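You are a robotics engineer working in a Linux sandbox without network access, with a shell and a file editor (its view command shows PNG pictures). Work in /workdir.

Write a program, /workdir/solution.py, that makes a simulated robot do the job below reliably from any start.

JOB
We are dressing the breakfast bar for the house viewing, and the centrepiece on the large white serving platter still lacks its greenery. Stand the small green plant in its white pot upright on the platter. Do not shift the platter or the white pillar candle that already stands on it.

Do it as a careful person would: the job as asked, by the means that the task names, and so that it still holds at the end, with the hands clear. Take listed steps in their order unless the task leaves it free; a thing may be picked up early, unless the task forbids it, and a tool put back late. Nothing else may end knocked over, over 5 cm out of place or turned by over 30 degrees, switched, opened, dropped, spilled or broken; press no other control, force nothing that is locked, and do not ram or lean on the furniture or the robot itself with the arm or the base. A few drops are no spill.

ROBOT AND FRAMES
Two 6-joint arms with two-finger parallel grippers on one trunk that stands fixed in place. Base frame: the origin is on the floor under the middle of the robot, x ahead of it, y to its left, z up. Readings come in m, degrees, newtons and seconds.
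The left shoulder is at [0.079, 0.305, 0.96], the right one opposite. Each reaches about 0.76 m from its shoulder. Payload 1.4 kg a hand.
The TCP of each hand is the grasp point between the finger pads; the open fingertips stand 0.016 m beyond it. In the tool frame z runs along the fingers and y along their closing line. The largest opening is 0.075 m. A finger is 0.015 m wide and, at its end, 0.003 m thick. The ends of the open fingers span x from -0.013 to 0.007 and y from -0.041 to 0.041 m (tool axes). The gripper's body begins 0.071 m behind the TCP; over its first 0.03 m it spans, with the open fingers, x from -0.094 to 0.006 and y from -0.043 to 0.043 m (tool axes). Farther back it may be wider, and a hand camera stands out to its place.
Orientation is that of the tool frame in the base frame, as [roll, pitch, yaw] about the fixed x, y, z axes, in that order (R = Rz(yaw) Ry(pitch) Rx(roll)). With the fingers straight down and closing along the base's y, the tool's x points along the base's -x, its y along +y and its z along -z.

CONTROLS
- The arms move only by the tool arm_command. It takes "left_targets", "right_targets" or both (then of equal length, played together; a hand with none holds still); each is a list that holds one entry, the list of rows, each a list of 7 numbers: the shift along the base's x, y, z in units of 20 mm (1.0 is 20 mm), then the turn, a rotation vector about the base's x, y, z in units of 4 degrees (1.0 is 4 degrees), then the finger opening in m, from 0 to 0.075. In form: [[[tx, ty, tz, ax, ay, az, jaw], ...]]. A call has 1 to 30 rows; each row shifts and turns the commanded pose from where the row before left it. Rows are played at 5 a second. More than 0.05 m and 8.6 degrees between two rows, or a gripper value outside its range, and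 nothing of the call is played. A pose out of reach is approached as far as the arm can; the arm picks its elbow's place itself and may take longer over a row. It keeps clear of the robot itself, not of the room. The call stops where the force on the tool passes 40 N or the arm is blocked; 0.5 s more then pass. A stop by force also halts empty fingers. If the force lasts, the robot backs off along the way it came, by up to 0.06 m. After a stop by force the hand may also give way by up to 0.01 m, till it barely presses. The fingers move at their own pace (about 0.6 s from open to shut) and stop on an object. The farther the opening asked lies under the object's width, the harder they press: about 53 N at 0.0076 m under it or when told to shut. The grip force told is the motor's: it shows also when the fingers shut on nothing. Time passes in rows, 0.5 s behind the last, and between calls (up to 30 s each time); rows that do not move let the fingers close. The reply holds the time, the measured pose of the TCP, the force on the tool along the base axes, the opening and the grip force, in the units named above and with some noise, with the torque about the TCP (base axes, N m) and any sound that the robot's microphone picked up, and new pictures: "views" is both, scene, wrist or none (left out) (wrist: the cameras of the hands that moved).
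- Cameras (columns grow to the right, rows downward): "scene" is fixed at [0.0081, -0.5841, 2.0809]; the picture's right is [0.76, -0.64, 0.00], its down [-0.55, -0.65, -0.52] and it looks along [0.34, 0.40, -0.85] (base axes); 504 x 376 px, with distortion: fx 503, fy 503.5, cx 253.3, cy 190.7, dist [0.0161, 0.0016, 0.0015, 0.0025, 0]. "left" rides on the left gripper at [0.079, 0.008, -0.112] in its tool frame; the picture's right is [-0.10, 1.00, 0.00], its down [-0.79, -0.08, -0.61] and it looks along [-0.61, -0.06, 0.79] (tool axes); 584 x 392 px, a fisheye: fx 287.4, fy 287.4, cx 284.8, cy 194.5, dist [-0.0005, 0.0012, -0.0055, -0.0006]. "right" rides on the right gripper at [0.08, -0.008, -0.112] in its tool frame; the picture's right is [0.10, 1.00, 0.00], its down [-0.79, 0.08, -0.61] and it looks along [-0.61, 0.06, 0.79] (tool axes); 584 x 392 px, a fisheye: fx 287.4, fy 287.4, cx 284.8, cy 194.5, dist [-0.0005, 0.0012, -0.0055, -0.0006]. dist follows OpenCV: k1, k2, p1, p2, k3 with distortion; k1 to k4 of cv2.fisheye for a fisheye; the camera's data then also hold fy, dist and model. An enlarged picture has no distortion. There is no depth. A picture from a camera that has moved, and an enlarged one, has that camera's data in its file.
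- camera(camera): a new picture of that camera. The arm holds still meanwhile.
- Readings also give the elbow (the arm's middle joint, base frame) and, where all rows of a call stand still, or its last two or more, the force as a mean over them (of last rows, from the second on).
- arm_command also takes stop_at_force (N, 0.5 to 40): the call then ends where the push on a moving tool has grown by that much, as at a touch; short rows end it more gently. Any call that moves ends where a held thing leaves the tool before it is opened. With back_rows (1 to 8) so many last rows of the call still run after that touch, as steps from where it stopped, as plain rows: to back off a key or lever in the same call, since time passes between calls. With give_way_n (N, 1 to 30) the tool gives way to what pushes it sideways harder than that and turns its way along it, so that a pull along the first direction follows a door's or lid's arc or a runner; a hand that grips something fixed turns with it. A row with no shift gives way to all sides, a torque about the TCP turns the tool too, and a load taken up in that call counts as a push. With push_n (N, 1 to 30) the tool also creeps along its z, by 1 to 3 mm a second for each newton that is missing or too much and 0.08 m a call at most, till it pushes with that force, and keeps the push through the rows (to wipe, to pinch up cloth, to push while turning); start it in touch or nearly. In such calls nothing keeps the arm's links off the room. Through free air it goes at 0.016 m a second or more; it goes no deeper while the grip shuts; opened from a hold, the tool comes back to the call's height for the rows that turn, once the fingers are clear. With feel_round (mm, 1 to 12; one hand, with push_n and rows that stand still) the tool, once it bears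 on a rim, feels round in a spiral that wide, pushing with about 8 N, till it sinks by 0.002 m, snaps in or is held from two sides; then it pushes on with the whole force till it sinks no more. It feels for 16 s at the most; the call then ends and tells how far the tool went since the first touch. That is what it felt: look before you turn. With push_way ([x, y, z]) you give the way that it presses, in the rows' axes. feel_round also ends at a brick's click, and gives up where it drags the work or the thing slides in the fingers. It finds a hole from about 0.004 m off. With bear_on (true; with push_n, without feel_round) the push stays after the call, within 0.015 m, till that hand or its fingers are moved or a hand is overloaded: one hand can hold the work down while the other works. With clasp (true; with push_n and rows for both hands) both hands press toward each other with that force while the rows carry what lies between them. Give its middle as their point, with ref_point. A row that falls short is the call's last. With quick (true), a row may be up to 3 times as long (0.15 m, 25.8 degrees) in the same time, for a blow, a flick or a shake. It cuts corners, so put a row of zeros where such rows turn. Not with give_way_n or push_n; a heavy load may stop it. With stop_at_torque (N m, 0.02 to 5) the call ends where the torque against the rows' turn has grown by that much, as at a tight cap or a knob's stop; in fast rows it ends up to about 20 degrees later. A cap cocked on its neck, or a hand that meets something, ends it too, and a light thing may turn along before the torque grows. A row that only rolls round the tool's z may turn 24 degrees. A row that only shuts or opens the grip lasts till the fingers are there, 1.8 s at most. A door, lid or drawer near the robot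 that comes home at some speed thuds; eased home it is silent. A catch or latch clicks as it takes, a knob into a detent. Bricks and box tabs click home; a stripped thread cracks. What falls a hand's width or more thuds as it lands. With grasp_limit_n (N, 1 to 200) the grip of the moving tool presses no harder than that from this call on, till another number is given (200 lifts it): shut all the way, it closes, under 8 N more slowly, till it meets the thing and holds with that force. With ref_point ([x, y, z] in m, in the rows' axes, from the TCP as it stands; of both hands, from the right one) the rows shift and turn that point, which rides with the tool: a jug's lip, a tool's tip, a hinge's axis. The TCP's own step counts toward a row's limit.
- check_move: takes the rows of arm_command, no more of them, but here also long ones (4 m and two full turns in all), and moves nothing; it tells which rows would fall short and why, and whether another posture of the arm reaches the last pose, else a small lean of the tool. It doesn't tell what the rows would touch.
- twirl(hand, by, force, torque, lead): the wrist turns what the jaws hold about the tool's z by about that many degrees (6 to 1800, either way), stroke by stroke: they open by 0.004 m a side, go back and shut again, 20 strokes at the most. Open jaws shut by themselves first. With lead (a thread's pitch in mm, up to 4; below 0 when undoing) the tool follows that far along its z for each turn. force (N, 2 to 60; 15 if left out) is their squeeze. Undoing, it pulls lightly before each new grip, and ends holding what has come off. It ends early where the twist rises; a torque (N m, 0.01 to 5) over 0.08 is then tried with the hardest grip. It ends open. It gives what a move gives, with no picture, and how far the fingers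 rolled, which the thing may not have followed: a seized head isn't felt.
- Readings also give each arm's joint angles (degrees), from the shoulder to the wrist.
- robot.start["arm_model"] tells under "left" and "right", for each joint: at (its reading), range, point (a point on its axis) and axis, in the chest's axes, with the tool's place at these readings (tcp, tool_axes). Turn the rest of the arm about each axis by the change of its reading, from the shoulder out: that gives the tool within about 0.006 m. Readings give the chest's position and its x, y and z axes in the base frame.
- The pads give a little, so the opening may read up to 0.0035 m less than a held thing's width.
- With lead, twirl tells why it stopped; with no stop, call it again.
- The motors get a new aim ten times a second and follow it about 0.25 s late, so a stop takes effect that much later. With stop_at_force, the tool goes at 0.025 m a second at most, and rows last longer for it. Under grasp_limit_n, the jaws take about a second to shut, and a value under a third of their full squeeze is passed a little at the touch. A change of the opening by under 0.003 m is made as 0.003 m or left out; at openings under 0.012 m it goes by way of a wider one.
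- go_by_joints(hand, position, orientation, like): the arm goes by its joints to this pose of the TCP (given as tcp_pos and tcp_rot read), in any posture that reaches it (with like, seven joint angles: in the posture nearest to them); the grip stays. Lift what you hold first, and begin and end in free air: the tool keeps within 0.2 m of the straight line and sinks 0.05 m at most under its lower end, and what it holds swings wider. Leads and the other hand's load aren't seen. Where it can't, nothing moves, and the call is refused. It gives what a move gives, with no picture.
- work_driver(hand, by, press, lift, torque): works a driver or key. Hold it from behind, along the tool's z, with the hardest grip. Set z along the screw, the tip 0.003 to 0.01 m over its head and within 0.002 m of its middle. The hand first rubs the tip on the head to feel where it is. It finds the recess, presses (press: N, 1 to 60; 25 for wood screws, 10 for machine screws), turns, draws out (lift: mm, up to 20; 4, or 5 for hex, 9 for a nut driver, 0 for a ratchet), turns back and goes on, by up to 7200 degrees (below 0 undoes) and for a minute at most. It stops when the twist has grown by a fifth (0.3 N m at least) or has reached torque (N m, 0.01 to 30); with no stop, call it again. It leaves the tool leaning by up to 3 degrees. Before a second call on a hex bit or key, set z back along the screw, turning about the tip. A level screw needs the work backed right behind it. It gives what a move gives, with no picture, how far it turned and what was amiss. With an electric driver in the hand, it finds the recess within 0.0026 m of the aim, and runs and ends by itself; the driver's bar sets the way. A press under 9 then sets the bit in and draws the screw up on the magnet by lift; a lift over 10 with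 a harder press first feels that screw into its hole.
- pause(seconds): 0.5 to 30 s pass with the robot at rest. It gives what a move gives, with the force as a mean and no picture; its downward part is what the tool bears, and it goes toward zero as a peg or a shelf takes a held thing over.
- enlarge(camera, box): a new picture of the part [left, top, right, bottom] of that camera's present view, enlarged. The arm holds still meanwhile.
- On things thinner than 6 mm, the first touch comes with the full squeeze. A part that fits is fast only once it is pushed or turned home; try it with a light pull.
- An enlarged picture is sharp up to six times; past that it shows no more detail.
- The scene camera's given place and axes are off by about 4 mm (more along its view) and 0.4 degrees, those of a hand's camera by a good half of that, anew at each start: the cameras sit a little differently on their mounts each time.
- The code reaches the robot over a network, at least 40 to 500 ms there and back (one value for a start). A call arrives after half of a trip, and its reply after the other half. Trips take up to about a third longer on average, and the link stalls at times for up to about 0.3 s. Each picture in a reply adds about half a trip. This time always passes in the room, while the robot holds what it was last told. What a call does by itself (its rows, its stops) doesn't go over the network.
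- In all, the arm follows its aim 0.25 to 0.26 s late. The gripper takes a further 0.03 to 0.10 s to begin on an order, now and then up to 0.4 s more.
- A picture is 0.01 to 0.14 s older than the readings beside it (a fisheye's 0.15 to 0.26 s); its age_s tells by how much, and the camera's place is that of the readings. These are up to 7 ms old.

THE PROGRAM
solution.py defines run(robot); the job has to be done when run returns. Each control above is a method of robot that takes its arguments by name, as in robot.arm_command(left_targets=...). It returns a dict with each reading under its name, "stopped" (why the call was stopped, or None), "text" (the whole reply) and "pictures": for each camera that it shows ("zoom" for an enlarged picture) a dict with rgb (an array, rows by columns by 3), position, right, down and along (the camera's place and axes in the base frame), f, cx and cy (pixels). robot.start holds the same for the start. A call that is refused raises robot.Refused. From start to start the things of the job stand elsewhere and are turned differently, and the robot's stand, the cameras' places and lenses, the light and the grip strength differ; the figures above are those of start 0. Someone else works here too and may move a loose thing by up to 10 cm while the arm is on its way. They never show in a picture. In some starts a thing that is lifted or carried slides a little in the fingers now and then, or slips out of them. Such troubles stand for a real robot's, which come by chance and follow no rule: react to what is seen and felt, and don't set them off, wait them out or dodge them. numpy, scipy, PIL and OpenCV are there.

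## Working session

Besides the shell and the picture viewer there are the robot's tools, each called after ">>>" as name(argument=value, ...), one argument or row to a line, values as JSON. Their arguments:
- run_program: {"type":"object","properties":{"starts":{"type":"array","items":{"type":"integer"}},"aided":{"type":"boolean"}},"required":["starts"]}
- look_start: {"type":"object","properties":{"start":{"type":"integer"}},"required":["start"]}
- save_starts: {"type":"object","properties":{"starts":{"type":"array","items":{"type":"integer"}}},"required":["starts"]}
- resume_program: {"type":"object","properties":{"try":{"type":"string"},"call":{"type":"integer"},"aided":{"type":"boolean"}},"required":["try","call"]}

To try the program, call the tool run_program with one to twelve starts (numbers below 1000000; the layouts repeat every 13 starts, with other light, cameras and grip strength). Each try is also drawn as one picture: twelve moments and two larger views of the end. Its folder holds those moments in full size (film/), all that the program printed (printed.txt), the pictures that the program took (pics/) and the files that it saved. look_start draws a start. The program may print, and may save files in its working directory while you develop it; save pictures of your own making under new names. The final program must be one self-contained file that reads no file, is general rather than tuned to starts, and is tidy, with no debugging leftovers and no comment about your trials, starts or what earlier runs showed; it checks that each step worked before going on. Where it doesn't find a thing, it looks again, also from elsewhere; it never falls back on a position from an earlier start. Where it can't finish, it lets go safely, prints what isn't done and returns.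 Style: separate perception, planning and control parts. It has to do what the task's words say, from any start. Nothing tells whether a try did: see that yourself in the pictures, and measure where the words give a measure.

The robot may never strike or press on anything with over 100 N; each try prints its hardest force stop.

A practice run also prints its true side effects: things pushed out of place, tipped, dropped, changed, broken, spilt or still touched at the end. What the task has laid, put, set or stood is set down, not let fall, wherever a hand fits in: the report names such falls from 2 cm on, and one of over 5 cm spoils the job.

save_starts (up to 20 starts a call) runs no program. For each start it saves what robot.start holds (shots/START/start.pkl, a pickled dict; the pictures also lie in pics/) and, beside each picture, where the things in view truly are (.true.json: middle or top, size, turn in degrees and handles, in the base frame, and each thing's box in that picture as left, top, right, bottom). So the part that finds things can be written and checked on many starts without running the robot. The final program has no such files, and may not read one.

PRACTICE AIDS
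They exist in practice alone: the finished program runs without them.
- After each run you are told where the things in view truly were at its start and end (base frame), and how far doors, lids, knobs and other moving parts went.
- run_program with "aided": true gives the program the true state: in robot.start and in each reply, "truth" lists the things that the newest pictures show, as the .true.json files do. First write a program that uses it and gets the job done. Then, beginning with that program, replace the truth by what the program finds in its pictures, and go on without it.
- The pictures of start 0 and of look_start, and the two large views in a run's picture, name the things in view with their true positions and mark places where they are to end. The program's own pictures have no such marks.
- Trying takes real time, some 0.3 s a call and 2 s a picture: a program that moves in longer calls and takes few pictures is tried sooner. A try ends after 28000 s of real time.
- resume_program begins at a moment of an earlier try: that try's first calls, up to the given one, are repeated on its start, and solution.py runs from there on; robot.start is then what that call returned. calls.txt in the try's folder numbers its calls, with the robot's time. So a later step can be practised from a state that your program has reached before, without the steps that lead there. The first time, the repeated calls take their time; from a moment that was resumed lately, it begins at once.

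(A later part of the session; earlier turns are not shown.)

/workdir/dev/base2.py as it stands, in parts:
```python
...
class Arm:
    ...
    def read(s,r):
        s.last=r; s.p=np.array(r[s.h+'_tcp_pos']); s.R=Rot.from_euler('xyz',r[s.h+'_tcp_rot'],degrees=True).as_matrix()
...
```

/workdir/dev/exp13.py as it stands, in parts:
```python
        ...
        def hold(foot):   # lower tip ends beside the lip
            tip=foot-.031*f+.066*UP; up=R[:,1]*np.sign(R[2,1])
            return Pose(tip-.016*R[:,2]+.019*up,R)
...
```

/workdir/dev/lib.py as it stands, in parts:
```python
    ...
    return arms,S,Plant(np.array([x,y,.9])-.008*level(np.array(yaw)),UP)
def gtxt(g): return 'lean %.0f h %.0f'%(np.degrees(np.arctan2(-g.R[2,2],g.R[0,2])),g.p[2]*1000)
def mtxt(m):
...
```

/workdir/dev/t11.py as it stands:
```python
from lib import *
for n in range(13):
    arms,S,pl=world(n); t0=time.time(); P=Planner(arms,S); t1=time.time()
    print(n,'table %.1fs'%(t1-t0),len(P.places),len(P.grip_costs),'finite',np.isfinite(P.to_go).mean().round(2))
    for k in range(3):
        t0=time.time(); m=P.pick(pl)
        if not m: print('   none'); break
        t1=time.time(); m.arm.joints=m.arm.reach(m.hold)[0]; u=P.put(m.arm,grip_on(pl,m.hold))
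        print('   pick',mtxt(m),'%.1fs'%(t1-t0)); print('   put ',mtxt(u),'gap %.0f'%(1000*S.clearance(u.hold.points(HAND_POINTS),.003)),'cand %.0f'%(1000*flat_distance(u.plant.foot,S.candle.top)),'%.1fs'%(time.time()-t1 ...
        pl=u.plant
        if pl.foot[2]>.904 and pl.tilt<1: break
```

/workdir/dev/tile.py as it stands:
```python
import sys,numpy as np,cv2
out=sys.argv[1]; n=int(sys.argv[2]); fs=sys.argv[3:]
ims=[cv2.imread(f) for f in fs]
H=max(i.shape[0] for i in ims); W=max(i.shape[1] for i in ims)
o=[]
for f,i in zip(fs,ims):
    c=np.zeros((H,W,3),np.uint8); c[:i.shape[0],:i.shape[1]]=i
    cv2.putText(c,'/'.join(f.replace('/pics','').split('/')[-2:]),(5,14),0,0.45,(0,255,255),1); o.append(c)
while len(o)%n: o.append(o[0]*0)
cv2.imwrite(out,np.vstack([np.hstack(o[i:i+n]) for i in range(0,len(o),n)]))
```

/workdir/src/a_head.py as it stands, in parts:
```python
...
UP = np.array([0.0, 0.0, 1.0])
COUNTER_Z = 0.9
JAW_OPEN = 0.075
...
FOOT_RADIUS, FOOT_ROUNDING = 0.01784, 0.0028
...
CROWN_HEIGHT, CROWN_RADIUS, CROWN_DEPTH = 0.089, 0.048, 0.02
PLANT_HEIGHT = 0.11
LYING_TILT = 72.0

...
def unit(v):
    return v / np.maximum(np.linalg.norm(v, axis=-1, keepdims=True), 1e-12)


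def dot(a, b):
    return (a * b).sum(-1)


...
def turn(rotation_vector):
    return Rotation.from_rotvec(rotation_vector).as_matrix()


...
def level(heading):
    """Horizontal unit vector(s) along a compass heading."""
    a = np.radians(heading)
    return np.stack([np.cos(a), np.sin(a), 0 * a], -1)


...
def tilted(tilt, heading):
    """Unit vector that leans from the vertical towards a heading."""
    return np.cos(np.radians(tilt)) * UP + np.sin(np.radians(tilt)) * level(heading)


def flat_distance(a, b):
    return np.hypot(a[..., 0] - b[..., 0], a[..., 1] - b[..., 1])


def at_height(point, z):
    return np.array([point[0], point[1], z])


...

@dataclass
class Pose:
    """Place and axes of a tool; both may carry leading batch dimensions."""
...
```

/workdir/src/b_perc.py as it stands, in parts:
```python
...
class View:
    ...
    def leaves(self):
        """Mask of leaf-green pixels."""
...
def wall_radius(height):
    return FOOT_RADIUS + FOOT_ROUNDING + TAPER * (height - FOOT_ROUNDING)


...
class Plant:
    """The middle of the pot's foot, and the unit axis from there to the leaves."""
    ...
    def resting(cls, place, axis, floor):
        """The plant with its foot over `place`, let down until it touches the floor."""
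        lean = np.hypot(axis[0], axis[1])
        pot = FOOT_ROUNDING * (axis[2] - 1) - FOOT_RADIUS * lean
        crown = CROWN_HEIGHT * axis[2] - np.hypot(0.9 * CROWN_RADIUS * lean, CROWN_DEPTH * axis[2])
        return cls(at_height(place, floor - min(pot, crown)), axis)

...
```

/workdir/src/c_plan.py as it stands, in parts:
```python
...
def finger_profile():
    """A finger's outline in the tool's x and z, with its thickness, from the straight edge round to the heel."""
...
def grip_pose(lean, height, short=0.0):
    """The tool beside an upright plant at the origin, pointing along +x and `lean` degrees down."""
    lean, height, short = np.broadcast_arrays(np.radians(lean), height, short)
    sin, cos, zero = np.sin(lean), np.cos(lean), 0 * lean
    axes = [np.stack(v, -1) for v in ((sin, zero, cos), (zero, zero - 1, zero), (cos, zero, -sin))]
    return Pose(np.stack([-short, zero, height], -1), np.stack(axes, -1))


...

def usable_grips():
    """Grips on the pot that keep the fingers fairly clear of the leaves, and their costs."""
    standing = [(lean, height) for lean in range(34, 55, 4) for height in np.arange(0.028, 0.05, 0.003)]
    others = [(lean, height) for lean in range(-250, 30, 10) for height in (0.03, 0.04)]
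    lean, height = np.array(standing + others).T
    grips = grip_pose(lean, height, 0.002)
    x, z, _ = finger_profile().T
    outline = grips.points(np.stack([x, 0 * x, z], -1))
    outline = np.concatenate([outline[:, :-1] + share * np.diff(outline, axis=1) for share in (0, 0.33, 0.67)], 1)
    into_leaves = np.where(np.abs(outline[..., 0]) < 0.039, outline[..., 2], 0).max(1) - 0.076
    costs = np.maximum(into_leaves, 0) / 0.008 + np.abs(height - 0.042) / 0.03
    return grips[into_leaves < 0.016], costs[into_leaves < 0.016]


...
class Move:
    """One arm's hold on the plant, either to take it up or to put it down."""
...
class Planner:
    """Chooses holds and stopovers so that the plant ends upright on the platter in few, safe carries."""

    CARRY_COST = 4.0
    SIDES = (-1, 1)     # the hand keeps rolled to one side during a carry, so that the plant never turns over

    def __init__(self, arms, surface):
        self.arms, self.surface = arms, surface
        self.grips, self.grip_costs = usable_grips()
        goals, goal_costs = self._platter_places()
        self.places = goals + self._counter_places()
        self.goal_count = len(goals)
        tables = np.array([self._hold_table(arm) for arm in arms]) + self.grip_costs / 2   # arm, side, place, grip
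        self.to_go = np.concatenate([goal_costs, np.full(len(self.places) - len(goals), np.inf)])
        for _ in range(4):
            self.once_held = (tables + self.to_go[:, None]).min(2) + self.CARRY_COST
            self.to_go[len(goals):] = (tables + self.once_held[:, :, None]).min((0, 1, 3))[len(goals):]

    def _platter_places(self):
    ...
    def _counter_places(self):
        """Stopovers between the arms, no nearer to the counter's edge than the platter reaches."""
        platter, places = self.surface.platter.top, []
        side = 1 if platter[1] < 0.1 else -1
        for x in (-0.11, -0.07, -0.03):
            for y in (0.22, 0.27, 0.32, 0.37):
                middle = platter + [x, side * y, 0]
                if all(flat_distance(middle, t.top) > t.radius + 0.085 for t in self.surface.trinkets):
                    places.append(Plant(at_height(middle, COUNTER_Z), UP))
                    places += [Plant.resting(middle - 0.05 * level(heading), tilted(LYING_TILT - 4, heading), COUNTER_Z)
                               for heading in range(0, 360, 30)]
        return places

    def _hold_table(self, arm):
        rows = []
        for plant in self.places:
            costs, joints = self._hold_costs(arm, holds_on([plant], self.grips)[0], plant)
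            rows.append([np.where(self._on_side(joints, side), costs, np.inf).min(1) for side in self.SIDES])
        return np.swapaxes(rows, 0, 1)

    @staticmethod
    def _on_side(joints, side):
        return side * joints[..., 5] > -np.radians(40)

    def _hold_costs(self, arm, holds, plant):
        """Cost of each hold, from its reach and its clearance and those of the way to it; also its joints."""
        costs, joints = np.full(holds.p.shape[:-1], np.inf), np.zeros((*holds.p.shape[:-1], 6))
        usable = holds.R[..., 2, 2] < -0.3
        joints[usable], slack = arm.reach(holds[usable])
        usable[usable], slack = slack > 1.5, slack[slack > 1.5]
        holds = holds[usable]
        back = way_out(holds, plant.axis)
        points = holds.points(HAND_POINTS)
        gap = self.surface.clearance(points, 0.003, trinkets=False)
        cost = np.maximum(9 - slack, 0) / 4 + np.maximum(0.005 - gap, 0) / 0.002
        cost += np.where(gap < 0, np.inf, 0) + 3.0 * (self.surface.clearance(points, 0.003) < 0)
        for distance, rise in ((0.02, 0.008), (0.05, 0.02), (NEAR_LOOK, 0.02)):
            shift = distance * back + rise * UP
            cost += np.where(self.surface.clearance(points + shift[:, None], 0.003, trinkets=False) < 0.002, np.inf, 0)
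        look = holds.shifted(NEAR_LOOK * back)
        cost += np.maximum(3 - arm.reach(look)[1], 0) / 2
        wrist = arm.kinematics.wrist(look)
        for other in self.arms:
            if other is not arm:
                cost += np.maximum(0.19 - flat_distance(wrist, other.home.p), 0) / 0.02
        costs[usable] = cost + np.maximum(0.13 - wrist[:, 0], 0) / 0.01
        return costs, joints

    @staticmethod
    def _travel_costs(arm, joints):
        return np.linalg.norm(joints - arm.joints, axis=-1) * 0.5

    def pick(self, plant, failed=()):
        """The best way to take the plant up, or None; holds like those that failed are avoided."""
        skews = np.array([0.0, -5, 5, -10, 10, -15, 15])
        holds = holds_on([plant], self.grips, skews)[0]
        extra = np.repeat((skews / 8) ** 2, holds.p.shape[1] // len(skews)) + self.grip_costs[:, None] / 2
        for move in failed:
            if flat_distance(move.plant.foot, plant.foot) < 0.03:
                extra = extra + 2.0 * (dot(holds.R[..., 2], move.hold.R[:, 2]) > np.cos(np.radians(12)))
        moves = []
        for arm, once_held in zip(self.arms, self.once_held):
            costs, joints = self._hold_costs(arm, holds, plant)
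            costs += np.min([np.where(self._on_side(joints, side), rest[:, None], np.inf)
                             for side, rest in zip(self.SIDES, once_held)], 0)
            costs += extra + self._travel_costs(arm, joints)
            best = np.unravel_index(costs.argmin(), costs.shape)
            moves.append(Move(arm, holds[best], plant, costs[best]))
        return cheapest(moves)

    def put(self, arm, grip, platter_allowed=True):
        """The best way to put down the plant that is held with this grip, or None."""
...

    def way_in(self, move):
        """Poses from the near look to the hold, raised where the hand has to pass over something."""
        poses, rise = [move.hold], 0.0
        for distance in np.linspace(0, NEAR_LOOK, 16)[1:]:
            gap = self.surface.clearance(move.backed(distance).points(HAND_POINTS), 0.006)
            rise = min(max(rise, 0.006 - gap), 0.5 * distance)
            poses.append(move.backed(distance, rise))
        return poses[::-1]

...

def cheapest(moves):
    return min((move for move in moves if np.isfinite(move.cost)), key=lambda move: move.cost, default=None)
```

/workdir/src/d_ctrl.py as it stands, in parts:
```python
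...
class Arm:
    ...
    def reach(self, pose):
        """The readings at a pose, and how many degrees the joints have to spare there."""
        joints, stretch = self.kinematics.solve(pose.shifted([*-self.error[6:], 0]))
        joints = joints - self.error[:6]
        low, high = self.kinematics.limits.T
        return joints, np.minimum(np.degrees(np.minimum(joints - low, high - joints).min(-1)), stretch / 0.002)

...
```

View /workdir/runs/017_start0/film.png

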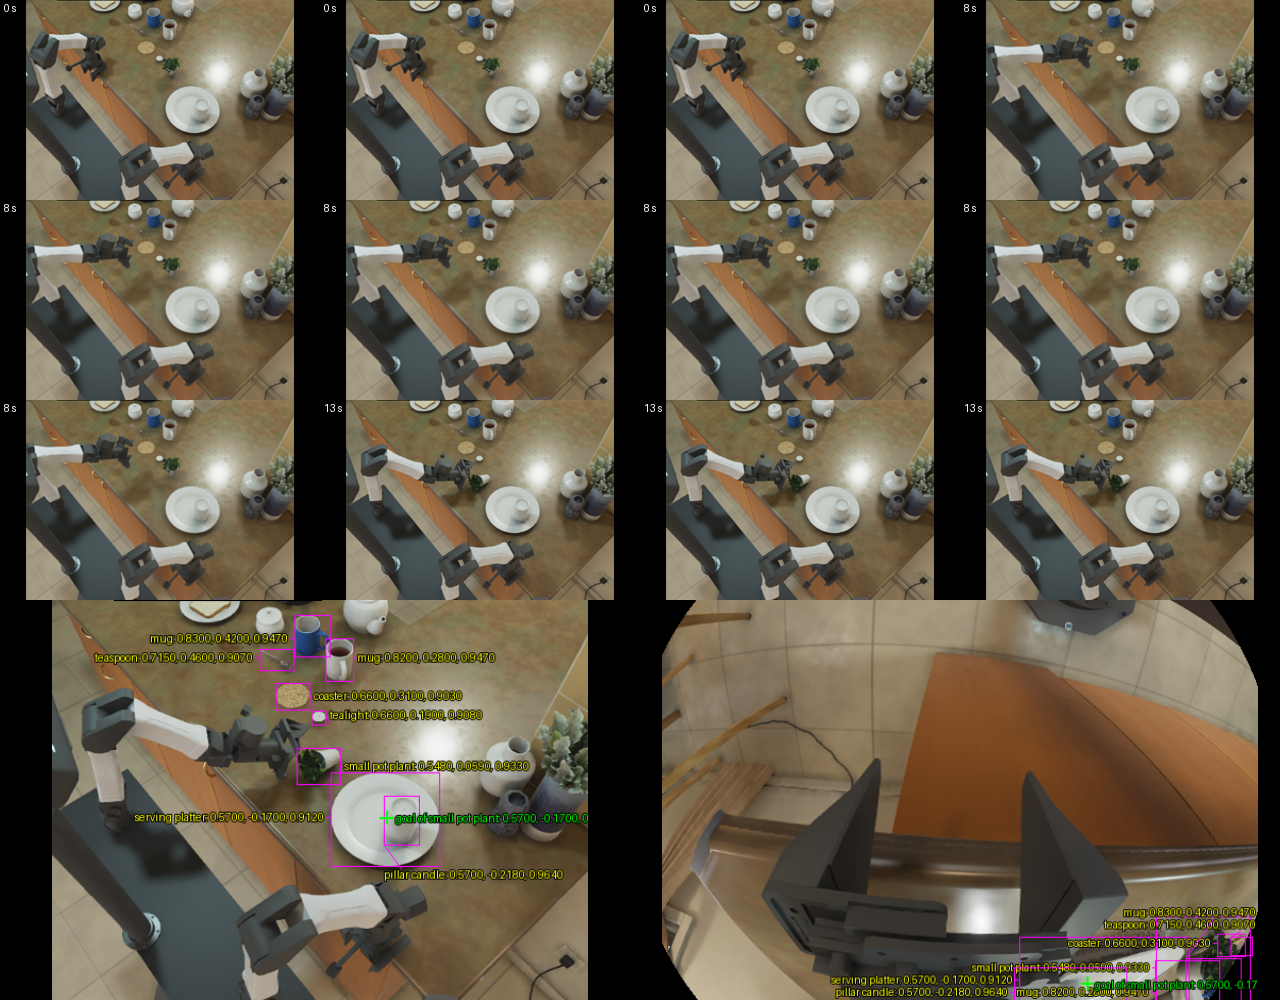

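```bash
cd /workdir && cat runs/017_start0/calls.txt | cut -c1-200; ls runs/017_start0/film runs/017_start1/pics; grep -l "" runs/*/printed.txt | wc -l
```

```text
1 1.8 s arm_command
2 8.4 s arm_command
3 11.0 s arm_command
4 12.6 s arm_command
5 12.6 s camera
runs/017_start0/film:
00_0s.png
01_0s.png
02_0s.png
03_8s.png
04_8s.png
05_8s.png
06_8s.png
07_8s.png
08_8s.png
09_13s.png
10_13s.png
11_13s.png

runs/017_start1/pics:
000_left.json
000_left.png
000_right.json
000_right.png
000_scene.json
000_scene.png
006_left.json
006_left.png
007_zoom.json
007_zoom.png
010_left.json
010_left.png
011_zoom.json
011_zoom.png
015_left.json
015_left.png
017_zoom.json
017_zoom.png
021_left.json
021_left.png
022_zoom.json
022_zoom.png
35
```

```bash
cd /workdir && cat runs/013_start20/printed.txt | cut -c1-150; ls runs/013_start20/pics/*.png | tr '\n' ' '; python3 dev/tile.py dev/t2.png 4 $(ls runs/013_start20/pics/*right.png | tail -n 15 | head -n 12)
```

```text
[[-148.  -88.    2.  -88.    2. -118.]
 [ 173.  118.  175.   88.  178.  118.]] [0.3 0.3 0.1] [0.  0.  0.2]
{'stopped': None, 'text': 'right hand would fall short: row 1, 2 (row 1: joint 4 at its end (1 is at the shoulder); short by 0.011 m and 0.0 degrees; 
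runs/013_start20/pics/000_left.png runs/013_start20/pics/000_right.png runs/013_start20/pics/000_scene.png 
```

View /workdir/dev/t2.png

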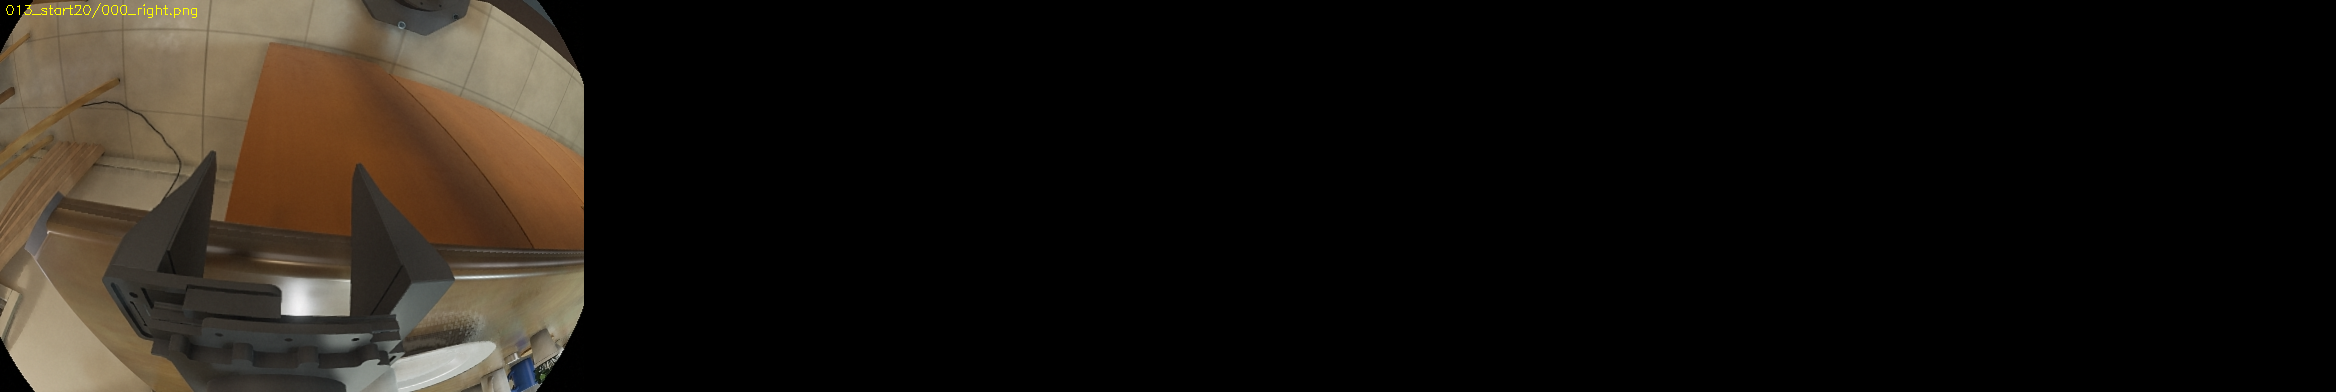

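```bash
cd /workdir && grep -l "spot miss" runs/*/printed.txt; d=$(dirname $(grep -l "spot miss" runs/*/printed.txt | head -1)); cut -c1-130 $d/printed.txt; python3 dev/tile.py dev/t2.png 3 $(ls $d/pics/*right.png | sed -n '3,4p;7,10p;13p;15,16p')
```

```text
runs/012_start22/printed.txt
runs/012_start23/printed.txt
runs/012_start8/printed.txt
from -110.57389149250128
  look 0.61 0.92 [  3.  -20.7   0. ] off [ 0.1  0.5  0.3 -0.1 -1.  -0.5] sd [0.7 0.6 0.7 1.6 0.9 2. ]
  look 0.51 0.69 [ 0.3 -0.7  0. ] off [ 0.1  0.8  0.4 -0.3 -0.3 -0.5] sd [0.7 0.5 0.7 1.6 0.7 1.9]
vision-truth 11.24846478160906 -18.565468406233634
in60   h 37 phi 46 F [1 4 1] gap 75.0/0 | mid fwd 50 lat 18 z 0 yaw -92 tilt 0 
in35   h 36 phi 46 F [-1  2  0] gap 75.0/0 | mid fwd 25 lat 18 z 0 yaw -92 tilt 0 
in18   h 34 phi 46 F [ 1  3 -1] gap 75.0/0 | mid fwd 7 lat 19 z 0 yaw -92 tilt 0 
in3    h 34 phi 46 F [0 1 0] gap 75.0/0 | mid fwd -8 lat 21 z 0 yaw -92 tilt 0 
shut   h 34 phi 46 F [1 4 0] gap 54.8/26 | mid fwd -7 lat 13 z 2 yaw -93 tilt 5 
lift   h 64 phi 47 F [ 0 -1 -3] gap 54.8/25 | mid fwd -6 lat 13 z 31 yaw -93 tilt 7 
over   h 70 phi 47 F [-2  0 -3] gap 54.8/26 | mid fwd -5 lat 5 z 39 yaw -123 tilt 6 
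dn15   h 62 phi 47 F [-1  0  0] gap 54.8/25 | mid fwd -4 lat 5 z 30 yaw -123 tilt 5 
dn8    h 51 phi 47 F [0 1 1] gap 54.8/26 | mid fwd -4 lat 6 z 20 yaw -123 tilt 5 
dn2    h 42 phi 47 F [0 0 1] gap 54.8/26 | mid fwd -4 lat 5 z 11 yaw -123 tilt 5 
loose  h 42 phi 47 F [1 0 0] gap 62.8/0 | mid fwd 2 lat 2 z 5 yaw -117 tilt 3 
open   h 42 phi 47 F [0 0 0] gap 74.8/0 | mid fwd -0 lat 1 z 5 yaw -113 tilt 1 
back   h 110 phi 46 F [-3 -4 -2] gap 74.8/0 | mid fwd 105 lat 5 z 5 yaw -113 tilt 0 
spot miss [-0.8  3.9 -5. ]
```

View /workdir/dev/t2.png

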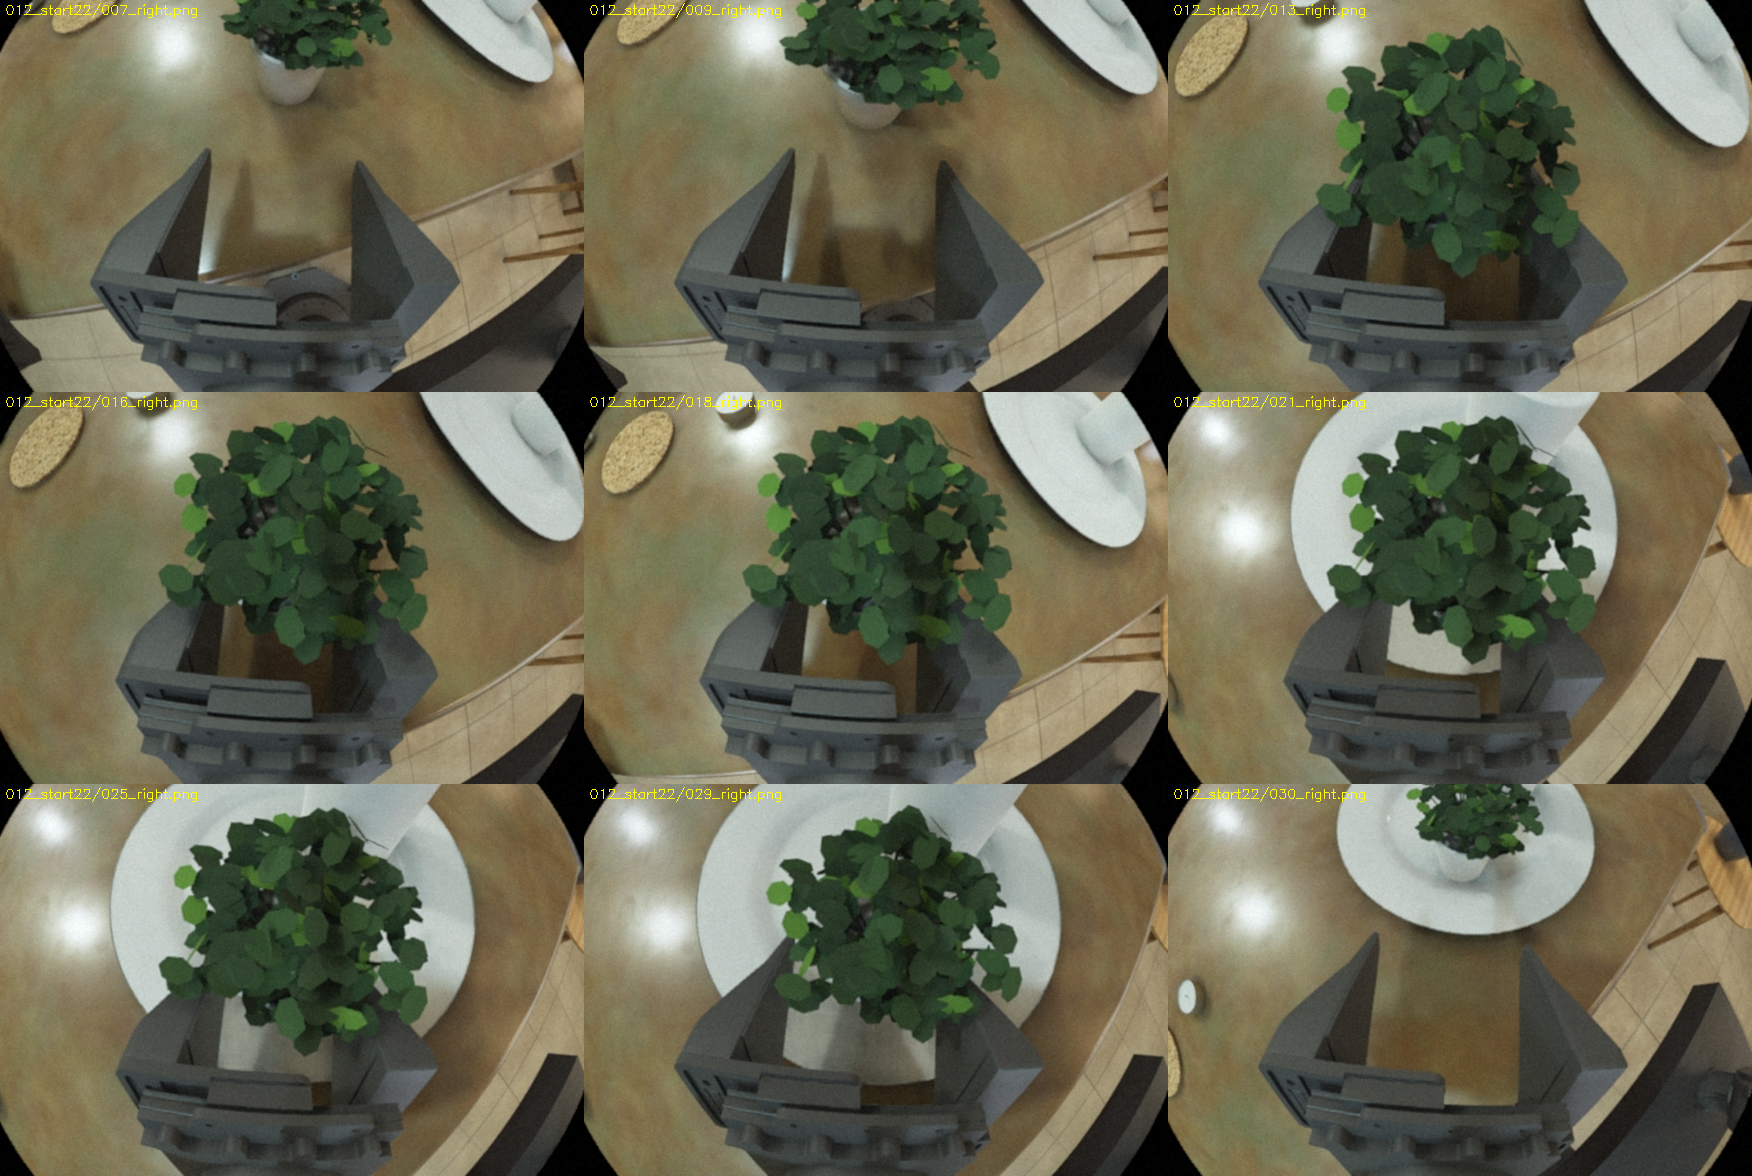

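```bash
cd /workdir && for i in 6 7 8 9 10; do echo "== t$i"; cut -c1-220 dev/t$i.py; done; cat dev/exp11.py | cut -c1-200
```

```text
== t6
from lib import *
ims=[]
fs=sorted(glob.glob('runs/004_start10/pics/*zoom.png'))[:2]+sorted(glob.glob('runs/004_start3/pics/*zoom.png'))[::3]+['runs/009_start5/pics/010_zoom.png','runs/007_start5/pics/005_zoom.png']
for f in fs:
    v=loadv(f); cr=find_crowns(v)
    if 'runs/007' in f: pl=Plant(np.array([.471,.115,.9]),UP); sc,sh=match_plant(v,pl,.025)
    else: sc,pl,sh=recognise_plant(v,cr[0],lambda p:.9)
    S=np.hstack([plant_slack(pl),np.diag([.008]*3+[.02]*3)])
    d,C,m=fit_edges(v,pl.outline,pl.foot,S,sh,(.003,.002,.0012))
    tw=S@d; q=Plant(pl.foot+tw[:3],turn(tw[3:])@pl.axis); print(f,v.eye,v.focal)
    P=q.outline(v.eye)[0]; ims.append(crop(v,q.at(.035),.045,[P[~m],P[m]],label='%.2f %.2f'%(sc,m[:52].mean()),size=500))
sheet(ims,3)
== t7
from lib import *
exec(open('/workdir/dev/xbase.py').read())
G=np.array([.488,.301,.9])-.008*level(np.array(-138.))
rad=heading_of(G-np.array([.06,.3,0])); h=rad-61; f=level(h)
ims=[]
for fn,hh,phi,e in(('018',.040,35.2,[1.6,2.9]),('029',.0258,43.6,[1.4,3.3]),('040',.0105,52.3,[-1.2,1.3])):
    p=loadp(f'runs/011_start4/pics/{fn}_zoom.png'); v=View(p,np.zeros((6,6)))
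    s=sight_plant(v,[Plant(G,UP)],.015); F=s.thing.foot; print(s.score,s.matched,(F-G)*1000, v.eye)
    P=Pose(F-.085*f+hh*UP+np.r_[e,0]/1000,flipR(phi,h))
    prof=[(.008,-.055),(.003,.016),(-.008,.016),(-.017,0),(-.034,-.016),(-.054,-.033),(-.074,-.042),(-.09,-.046)]
    im=cv2.resize(p['rgb'][:,:,::-1],None,fx=2,fy=2,interpolation=cv2.INTER_CUBIC)
    for y in(-.0375,.0375):
        uv=v.pixel(P.points(np.array([[x,y,z] for x,z in prof])))*2+.5
        cv2.polylines(im,[uv.round().astype(np.int32)],False,(0,0,255),1)
    for c in(np.array([[.079,.008,-.112]]),):
        u=v.pixel(P.points(c))[0]*2; cv2.circle(im,tuple(u.astype(int)),3,(0,255,255),-1)
    ims.append(im[:, 250:900])
sheet(ims,3)
== t8
from lib import *
np.set_printoptions(precision=2)
for n in(34,35,38):
    hand,L=pickle.load(open(f'runs/014_start{n}/log.pkl','rb'))
    q0,c0,c,q=(np.degrees([l[i] for l in L]) for i in range(4)); st=np.array([l[4] for l in L])
    print(n,hand,'q range',q.min(0),q.max(0),'cmd min',c.min(0))
    E=np.array([l[5] for l in L])*1000; print(' cart err mean',E.mean(0),'sd',E.std(0))
    for j in range(6):
        f=lambda x:np.clip(q0[:,j],c[:,j]+x[0],c[:,j]+x[1])-q[:,j]
        r=least_squares(f,[-.3,.3],loss='soft_l1',f_scale=.1); 
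        mv=np.abs(q[:,j]-q0[:,j])>.15; e=(q-c)[:,j]*np.sign(q-q0)[:,j]
        print('  j',j,'band',r.x,'rms',r.fun.std().round(2),'raw',(q-c)[:,j].std().round(2),'| lag moving',np.sort(e[mv])[::max(1,mv.sum()//8)])
== t9
from lib import *
np.set_printoptions(precision=1)
ims=[]
for n in range(20):
    s=startof(n); v=View(s['pictures']['scene'])
    T=json.load(open(glob.glob(f'shots/{n}/**/*scene*.true.json',recursive=True)[0]))
    T=T if isinstance(T,list) else T.get('things',T)
    g=lambda nm:next((np.array(t['centre']) for t in T if nm in t['name'] and 'goal' not in t['name']),None)
    t0=time.time(); p=sight_platter(v,counter_places(.007,RIM_Z),.03); t1=time.time()
    c,cs=sight_candle(v,p.thing); t2=time.time(); tr=find_trinkets(v,Plant(at_height(g('small pot'),.9),UP)); t3=time.time()
    P=g('platter'); tl=P+[.09,.36,0]
    print(n,'pl %.2f %.2f'%(p.score,p.matched),(p.thing.top-P)[:2]*1000,'cand %.2f'%cs,(c.top-p.thing.top-[0,-.048,0])[:2]*1000,'tr',[tuple(((t.top-tl)[:2]*1000).round().astype(int).tolist()) for t in tr],'%.1f %.1f %.1f
    ims.append(crop(v,tl+[-.1,-.05,0],.28,[t.rim()[0][::9] for t in tr],label=str(n)))
sheet(ims,5)
== t10
from lib import *
np.set_printoptions(precision=1)
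ims=[]
for n in(3, 4, 8, 9, 11, 13, 19, 0, 5, 10):
    sc,z,T=pickle.load(open(f'runs/016_start{n}/log.pkl','rb')); v0=View(sc); v=View(z[0])
    g=lambda nm:next((t for t in T if nm in t['name'] and 'goal' not in t['name']),None)
    P=np.array(g('platter')['centre']); t=g('small pot'); G=np.array([*t['centre'][:2],.9])-.008*level(np.array(t['yaw']))
    p0=sight_platter(v0,counter_places(.007,RIM_Z),.03)
    o=grid(.012,.003); p=sight_platter(v,p0.thing.top+np.c_[o,0*o[:,0]],.03)
    c,cs=sight_candle(v,p.thing)
    vz=View(z[1]); cr=find_crowns(vz); s=sight_plant(vz,resting_guesses(vz,cr[0],lambda p:.9),.02)
    away=unit((P-v.eye)*[1,1,0]); el=np.degrees(np.arcsin(-unit(P-v.eye)[2])); rel=lambda d:np.array([d@away,d@np.cross(UP,away)])*1000
    # radius free
    def f(x):
        R=Round(at_height(x[:2],RIM_Z),x[2]); return R
    found,normal,w=snap_to_edges(v,*p.thing.rim(),4.)
    r=least_squares(lambda x:w*dot(v.pixel(f(x).rim()[0])-found,normal),[*p.thing.top[:2],.135],loss='cauchy',f_scale=.5,x_scale=.001)
    print(n,'el %.0f pl %.2f %.2f'%(el,p.score,p.matched),rel(p.thing.top-P),'R %.1f'%(r.x[2]*1000),'cand %.2f'%cs,rel(c.top-p.thing.top-[0,-.048,0]),'plant %.2f %.2f tilt %.0f'%(s.score,s.matched,s.thing.tilt),rel(s.thi
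    ims.append(crop(v,P+[0,0,.03],.15,(p.thing.rim()[0],c.pillar(v.eye)[0]),size=380,label=str(n)))
sheet(ims,5)
def run(robot):
    s=robot.start
    G=axis_of(thing(s,'small pot'))
    a=Arm(robot,'right'); k=a.kinematics; rad=heading_of(G-a.kinematics.root)
    h=rad-61; f=level(h); l=np.cross(UP,f)
    a.follow([Pose(at_height(a.pose.p-[.02,0,0],1.0),a.pose.R)])
    P=Pose(G-.12*f+.085*UP,flipR(44,h))
    over(a,P,rest=2,views='scene')
    if thing(a.reply,'small pot')['tilt']>10: print('TIPPED'); szoom(robot,np.array(thing(a.reply,'small pot')['centre'])); return
    v=a.view(robot.camera(camera='right')['pictures']['right']); c=G+.03*UP; u=v.pixel(c); hh=.07*v.scale(c)
    box=[int(max(0,u[0]-hh)),int(max(0,u[1]-hh)),int(min(584,u[0]+hh)),int(min(392,u[1]+hh))]
    pl=Plant(G,UP)
    def look():
        nonlocal pl
        z=robot.enlarge(camera='right',box=box)
        s=sight_plant(a.view(z['pictures']['zoom']),[pl],.025,depths=(-.012,0,.012))
        sp=a._offset_spread(); off=sp@s.camera_draw
        # pot in the frame of the reading
        A=k.pose(k.joints(a.reading)+off); loc=A.R.T@(s.thing.at(.03)-A.p); W=a.reading.p+a.reading.R@loc
        pl=s.thing
        return np.array([(W-c)@f,(W-c)@l,(W-c)[2]])*1000,np.degrees(off),s.matched
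    print('first',*look())
    q=k.joints(P)
    for j in range(6):
        o=[]
        for sg in(1,-1):
            d=np.zeros(6); d[j]=np.radians(2.5 if j<3 else 5)*sg
            a.follow([k.pose(q+d),P],rest=3,step=.01,spin=2); o.append(look())
        print('j',j,o[0][0],o[1][0],'diff',o[0][0]-o[1][0],'off',o[0][1],o[1][1],'%.2f'%min(o[0][2],o[1][2]))
```

```bash
cd /workdir && python3 - <<'E'
import re
p='src/c_plan.py'; s=open(p).read()
a=s.index('def usable_grips'); b=s.index('@dataclass\nclass Move')
s=s[:a]+'''def into_leaves(grips, half_opening):
    """How deep the fingers reach into the crown at each grip."""
    x, z, _ = finger_profile().T
    edge = np.stack([x, 0 * x, z], -1)
    edge = np.vstack([edge[:-1] + share * np.diff(edge, axis=0) for share in (0, 0.33, 0.67)])
    points = grips.points(np.vstack([edge + [0, side * half_opening, 0] for side in (-1, 1)]))
    crown = np.interp(points[..., 2], *CROWN_PROFILE, left=0, right=0)
    return np.maximum(crown - np.hypot(points[..., 0], points[..., 1]), 0).max(-1)


def usable_grips():
    """Grips on the pot that keep the fingers fairly clear of the leaves, and their costs."""
    standing = [(lean, height, short) for lean in range(40, 56, 3) for height in np.arange(0.028, 0.047, 0.003)
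                for short in (0.002, 0.006)]
    others = [(lean, height, 0.0) for lean in range(-170, 40, 10) for height in (0.03, 0.04)]
    lean, height, short = np.array(standing + others).T
    grips = grip_pose(lean, height, short)
    depth = into_leaves(grips, wall_radius(0.04))
    costs = (depth / 0.006) ** 2 + np.abs(height - 0.042) / 0.02 + (short / 0.006) ** 2
    return grips[depth < 0.012], costs[depth < 0.012]


def rolled_grips(grips):
    """Each grip also rolled a little and moved towards its lower finger, which adds reach; and the added costs."""
    rolls = np.array([0.0, -5, 5, -10, 10, -14, 14, -18, 18])[:, None]
    shifts = np.clip(-rolls / 10, -1, 1) * [0, 0.006, 0]
    rolled = Pose((grips.p + shifts[:, None]).reshape(-1, 3),
                  (turn(np.radians(rolls) * [1, 0, 0])[:, None] @ grips.R).reshape(-1, 3, 3))
    return rolled, np.repeat((rolls / 8) ** 2, len(grips.p)) + (into_leaves(rolled, JAW_OPEN / 2) / 0.008) ** 2


def tipped_grips(grip):
    """The grip with the plant a little aslant or aloft, as it may still be let go; and the added costs."""
    ways = np.array([(roll, pitch, drop) for roll in (0, -4, 4) for pitch in (0, -3, 3, -6, 6, -9, 9)
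                     for drop in (0, 0.003, 0.006, 0.01)])
    spins, slants = np.radians(ways * [1, 1, 0]), np.hypot(ways[:, 0], ways[:, 1])
    lifts = ways[:, 2] + FOOT_RADIUS * np.radians(slants)
    return Pose(lifts[:, None] * UP, turn(spins)) @ grip, (slants / 3.5) ** 2 + ways[:, 2] / 0.003


def way_out(hold, axis):
    """The direction in which a hand backs off a plant: along the fingers, but staying under the leaves."""
    back, forward = -hold.R[..., 2], unit(np.cross(axis, hold.R[..., 1]))
    outward, rise = dot(back, forward)[..., None], dot(back, axis)[..., None]
    return unit(outward * forward + np.minimum(rise, 0.27 * np.abs(outward)) * axis)


def holds_on(plant, grips):
    """Tool poses [grip, way] for every way round the plant."""
    sideways = unit(np.cross(UP, plant.axis) if 3 < plant.tilt < 177 else np.cross(plant.axis, [1.0, 0, 0]))
    frame = np.stack([np.cross(sideways, plant.axis), sideways, plant.axis], -1)
    around = turn(np.radians(np.arange(0, 360, 4.0))[:, None] * UP)
    return Pose(plant.foot, frame @ around) @ grips[:, None]


'''+s[b:]
s=s.replace('''    CARRY_COST = 4.0
''','''    CARRY_COST, LYING_COST = 4.0, 15.0
''')
s=s.replace('''        for _ in range(4):
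            self.once_held = (tables + self.to_go[:, None]).min(2) + self.CARRY_COST
            self.to_go[len(goals):] = (tables + self.once_held[:, :, None]).min((0, 1, 3))[len(goals):]
''','''        lying = self.LYING_COST * np.array([plant.tilt > 30 for plant in self.places])
        for _ in range(4):
            self.once_held = (tables + self.to_go[:, None]).min(2) + self.CARRY_COST
            self.to_go[len(goals):] = ((tables + self.once_held[:, :, None]).min((0, 1, 3)) + lying)[len(goals):]
''')
s=s.replace('''        for x in (-0.11, -0.07, -0.03):
            for y in (0.22, 0.27, 0.32, 0.37):
                middle = platter + [x, side * y, 0]
                if all(flat_distance(middle, t.top) > t.radius + 0.085 for t in self.surface.trinkets):
                    places.append(Plant(at_height(middle, COUNTER_Z), UP))
                    places += [Plant.resting(middle - 0.05 * level(heading), tilted(LYING_TILT - 4, heading), COUNTER_Z)
                               for heading in range(0, 360, 30)]
''','''        for column, x in enumerate((-0.135, -0.1, -0.065, -0.03)):
            for row, y in enumerate((0.17, 0.21, 0.25, 0.29, 0.33, 0.37)):
                middle = platter + [x, side * y, 0]
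                if any(flat_distance(middle, thing.top) < thing.radius + 0.075
                       for thing in (self.surface.platter, *self.surface.trinkets)):
                    continue
                places.append(Plant(at_height(middle, COUNTER_Z), UP))
                if column % 2 and row % 2:
                    places += [Plant.resting(middle - 0.05 * level(heading), tilted(LYING_TILT - 4, heading), COUNTER_Z)
                               for heading in range(0, 360, 30)]
''')
s=s.replace("holds_on([plant], self.grips)[0], plant)","holds_on(plant, self.grips), plant)")
a=s.index('    @staticmethod\n    def _travel_costs'); b=s.index('    def way_in')
s=s[:a]+'''    @staticmethod
    def _change_costs(arm, joints, planned):
        """Cost of the way from where the arm is, and of departing from a move that is under way."""
        costs = 0.5 * np.linalg.norm(joints - arm.joints, axis=-1)
        if planned is None:
            return costs
        change = np.linalg.norm(joints - arm.reach(planned.hold)[0], axis=-1) if planned.arm is arm else np.inf
        return costs + np.minimum(3 * change, 3.0)

    def pick(self, plant, failed=(), planned=None):
        """The best way to take the plant up, or None; holds like those that failed are avoided."""
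        grips, extra = rolled_grips(self.grips)
        base = np.arange(len(extra)) % len(self.grip_costs)
        holds = holds_on(plant, grips)
        extra = (extra + self.grip_costs[base] / 2)[:, None]
        for move in failed:
            if flat_distance(move.plant.foot, plant.foot) < 0.03:
                extra = extra + 2.0 * (dot(holds.R[..., 2], move.hold.R[:, 2]) > np.cos(np.radians(12)))
        moves = []
        for arm, once_held in zip(self.arms, self.once_held):
            costs, joints = self._hold_costs(arm, holds, plant)
            costs += np.min([np.where(self._on_side(joints, side), rest[base, None], np.inf)
                             for side, rest in zip(self.SIDES, once_held)], 0)
            moves.append(best_move(arm, holds, plant, costs + extra + self._change_costs(arm, joints, planned)))
        return cheapest(moves)

    def put(self, arm, grip, planned=None):
        """The best way to put down the plant that is held with this grip, or None."""
        grips, extra = tipped_grips(grip)
        sides = [side for side in self.SIDES if self._on_side(arm.joints, side)]
        to_go = np.minimum(self.to_go, 100.0)
        best = None
        for index in np.argsort(to_go):
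            if best and to_go[index] > best.cost:
                break
            plant = self.places[index]
            holds = holds_on(plant, grips)
            costs, joints = self._hold_costs(arm, holds, plant)
            costs += np.where(np.any([self._on_side(joints, side) for side in sides], 0), 0, np.inf)
            costs += extra[:, None] + self._change_costs(arm, joints, planned) + to_go[index]
            best = cheapest([best, best_move(arm, holds, plant, costs)])
        return best

'''+s[b:]
a=s.index('def cheapest')
s=s[:a]+'''def best_move(arm, holds, plant, costs):
    best = np.unravel_index(costs.argmin(), costs.shape)
    return Move(arm, holds[best], plant, costs[best]) if np.isfinite(costs[best]) else None


def cheapest(moves):
    return min(filter(None, moves), key=lambda move: move.cost, default=None)
'''
s=s.replace('''        self.goal_count = len(goals)
''','')
open(p,'w').write(s)
p='src/a_head.py'; s=open(p).read()
s=s.replace('''PLANT_HEIGHT = 0.11
''','''CROWN_PROFILE = ((0.063, 0.072, 0.078, 0.084, 0.096, 0.102, 0.11),      # heights, and the radius at each
                 (0.025, 0.038, 0.047, 0.049, 0.043, 0.034, 0.012))
PLANT_HEIGHT = 0.11
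''')
open(p,'w').write(s)
p='dev/lib.py'; s=open(p).read()
s=s.replace("'lean %.0f h %.0f'%(np.degrees(np.arctan2(-g.R[2,2],g.R[0,2])),g.p[2]*1000)","'lean %.0f h %.0f s %.0f'%(np.degrees(np.arctan2(-g.R[2,2],g.R[0,2])),g.p[2]*1000,-g.p[0]*1000)")
open(p,'w').write(s)
E
python3 dev/t11.py
```

```text
0 table 9.7s 110 108 finite 1.0
   pick l lean 49 h 41 s 6 hd 25 pitch 48 roll 10 j6 -115 slack 2 cost 23.1 at (0.649 0.072) tilt 0/0 0.2s
   put  l lean 49 h 41 s 6 hd 36 pitch 49 roll 0 j6 -99 slack 19 cost 8.2 at (0.505 0.040) tilt 0/0 gap 17 cand 266 0.5s
   pick r lean 46 h 43 s 6 hd -24 pitch 46 roll 0 j6 -108 slack 10 cost 9.1 at (0.505 0.040) tilt 0/0 0.8s
   put  r lean 46 h 43 s 6 hd -44 pitch 46 roll 0 j6 -102 slack 16 cost 1.0 at (0.549 -0.120) tilt 0/0 gap 5 cand 100 0.4s
1 table 5.2s 110 108 finite 1.0
   pick l lean 52 h 35 s 6 hd -55 pitch 51 roll -10 j6 115 slack 3 cost 16.0 at (0.677 0.184) tilt 0/0 0.2s
   put  l lean 52 h 35 s 6 hd -88 pitch 52 roll 0 j6 116 slack 2 cost 2.4 at (0.563 -0.016) tilt 0/0 gap 7 cand 102 0.1s
2 table 5.8s 110 108 finite 1.0
   pick l lean 46 h 43 s 6 hd -96 pitch 46 roll 0 j6 82 slack 27 cost 9.7 at (0.416 0.145) tilt 0/0 0.7s
   put  l lean 46 h 43 s 6 hd -96 pitch 46 roll 0 j6 115 slack 3 cost 2.5 at (0.520 -0.066) tilt 0/0 gap 5 cand 102 0.2s
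3 table 5.0s 110 108 finite 1.0
   pick r lean 46 h 40 s 6 hd -20 pitch 46 roll 0 j6 -106 slack 12 cost 8.9 at (0.451 0.054) tilt 0/0 0.6s
   put  r lean 49 h 41 s 4 hd -48 pitch 49 roll 0 j6 -105 slack 13 cost 1.4 at (0.563 -0.166) tilt 0/0 gap 5 cand 102 0.2s
4 table 4.7s 110 108 finite 1.0
   pick l lean 49 h 37 s 6 hd -72 pitch 49 roll 0 j6 86 slack 25 cost 9.9 at (0.494 0.306) tilt 0/0 0.5s
   put  l lean 49 h 37 s 6 hd -88 pitch 49 roll 0 j6 116 slack 2 cost 2.9 at (0.570 -0.016) tilt 0/0 gap 5 cand 102 0.2s
5 table 5.1s 110 108 finite 1.0
   pick r lean 46 h 43 s 6 hd -11 pitch 46 roll -5 j6 -109 slack 9 cost 10.0 at (0.471 0.115) tilt 0/0 0.5s
   put  r lean 46 h 43 s 6 hd -44 pitch 46 roll 0 j6 -102 slack 16 cost 1.1 at (0.549 -0.120) tilt 0/0 gap 6 cand 100 0.2s
6 table 8.4s 110 108 finite 1.0
   pick l lean 43 h 40 s 6 hd 36 pitch 43 roll 0 j6 -106 slack 12 cost 14.3 at (0.556 0.047) tilt 0/0 0.4s
   put  l lean 43 h 40 s 6 hd 28 pitch 43 roll 0 j6 -93 slack 25 cost 7.9 at (0.420 -0.010) tilt 0/0 gap 6 cand 277 0.7s
   pick r lean 46 h 43 s 6 hd -20 pitch 46 roll 0 j6 -107 slack 11 cost 8.8 at (0.420 -0.010) tilt 0/0 1.3s
   put  r lean 46 h 43 s 6 hd -52 pitch 46 roll 0 j6 -93 slack 25 cost 0.9 at (0.506 -0.168) tilt 0/0 gap 5 cand 101 0.5s
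7 table 5.3s 110 108 finite 1.0
   pick l lean 43 h 40 s 6 hd -80 pitch 43 roll 0 j6 103 slack 15 cost 14.8 at (0.546 0.153) tilt 0/0 0.7s
   put  l lean 43 h 40 s 6 hd -104 pitch 43 roll 0 j6 98 slack 20 cost 8.5 at (0.435 0.000) tilt 0/0 gap 6 cand 256 0.3s
   pick r lean 46 h 43 s 6 hd -20 pitch 46 roll 0 j6 -108 slack 10 cost 9.5 at (0.435 0.000) tilt 0/0 1.2s
   put  r lean 46 h 43 s 6 hd -44 pitch 46 roll 0 j6 -102 slack 16 cost 1.1 at (0.549 -0.120) tilt 0/0 gap 5 cand 100 0.4s
8 table 5.9s 110 108 finite 1.0
   pick r lean 46 h 40 s 6 hd -24 pitch 46 roll 0 j6 -107 slack 11 cost 8.9 at (0.488 0.029) tilt 0/0 0.5s
   put  r lean 49 h 41 s 4 hd -48 pitch 49 roll 0 j6 -105 slack 13 cost 1.4 at (0.563 -0.166) tilt 0/0 gap 5 cand 102 0.2s
9 table 5.2s 110 108 finite 1.0
   pick r lean 49 h 37 s 6 hd -24 pitch 49 roll 0 j6 -105 slack 13 cost 8.8 at (0.472 0.027) tilt 0/0 0.6s
   put  r lean 49 h 37 s 6 hd -56 pitch 49 roll 0 j6 -100 slack 18 cost 1.4 at (0.543 -0.223) tilt 0/0 gap 5 cand 99 0.3s
10 table 5.2s 110 108 finite 1.0
   pick r lean 49 h 40 s 6 hd -12 pitch 49 roll 0 j6 -109 slack 9 cost 9.6 at (0.434 0.127) tilt 0/0 0.6s
   put  r lean 49 h 40 s 6 hd -36 pitch 49 roll 0 j6 -108 slack 10 cost 1.2 at (0.556 -0.068) tilt 0/0 gap 4 cand 101 0.2s
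11 table 5.2s 110 108 finite 1.0
   pick l lean 43 h 40 s 6 hd 56 pitch 43 roll 0 j6 -95 slack 23 cost 14.2 at (0.517 0.210) tilt 0/0 0.4s
   put  l lean 43 h 40 s 6 hd 32 pitch 43 roll 0 j6 -100 slack 18 cost 8.0 at (0.470 0.040) tilt 0/0 gap 6 cand 277 0.4s
   pick r lean 46 h 43 s 6 hd -24 pitch 46 roll 0 j6 -104 slack 14 cost 9.0 at (0.470 0.040) tilt 0/0 0.6s
   put  r lean 46 h 43 s 6 hd -44 pitch 46 roll 0 j6 -102 slack 16 cost 1.0 at (0.549 -0.120) tilt 0/0 gap 5 cand 100 0.2s
12 table 5.9s 110 108 finite 1.0
   pick r lean 49 h 37 s 6 hd -14 pitch 49 roll -5 j6 -114 slack 4 cost 10.8 at (0.534 0.070) tilt 0/0 0.4s
   put  r lean 52 h 38 s 4 hd -56 pitch 52 roll 0 j6 -101 slack 17 cost 1.5 at (0.570 -0.216) tilt 0/0 gap 7 cand 102 0.3s
```

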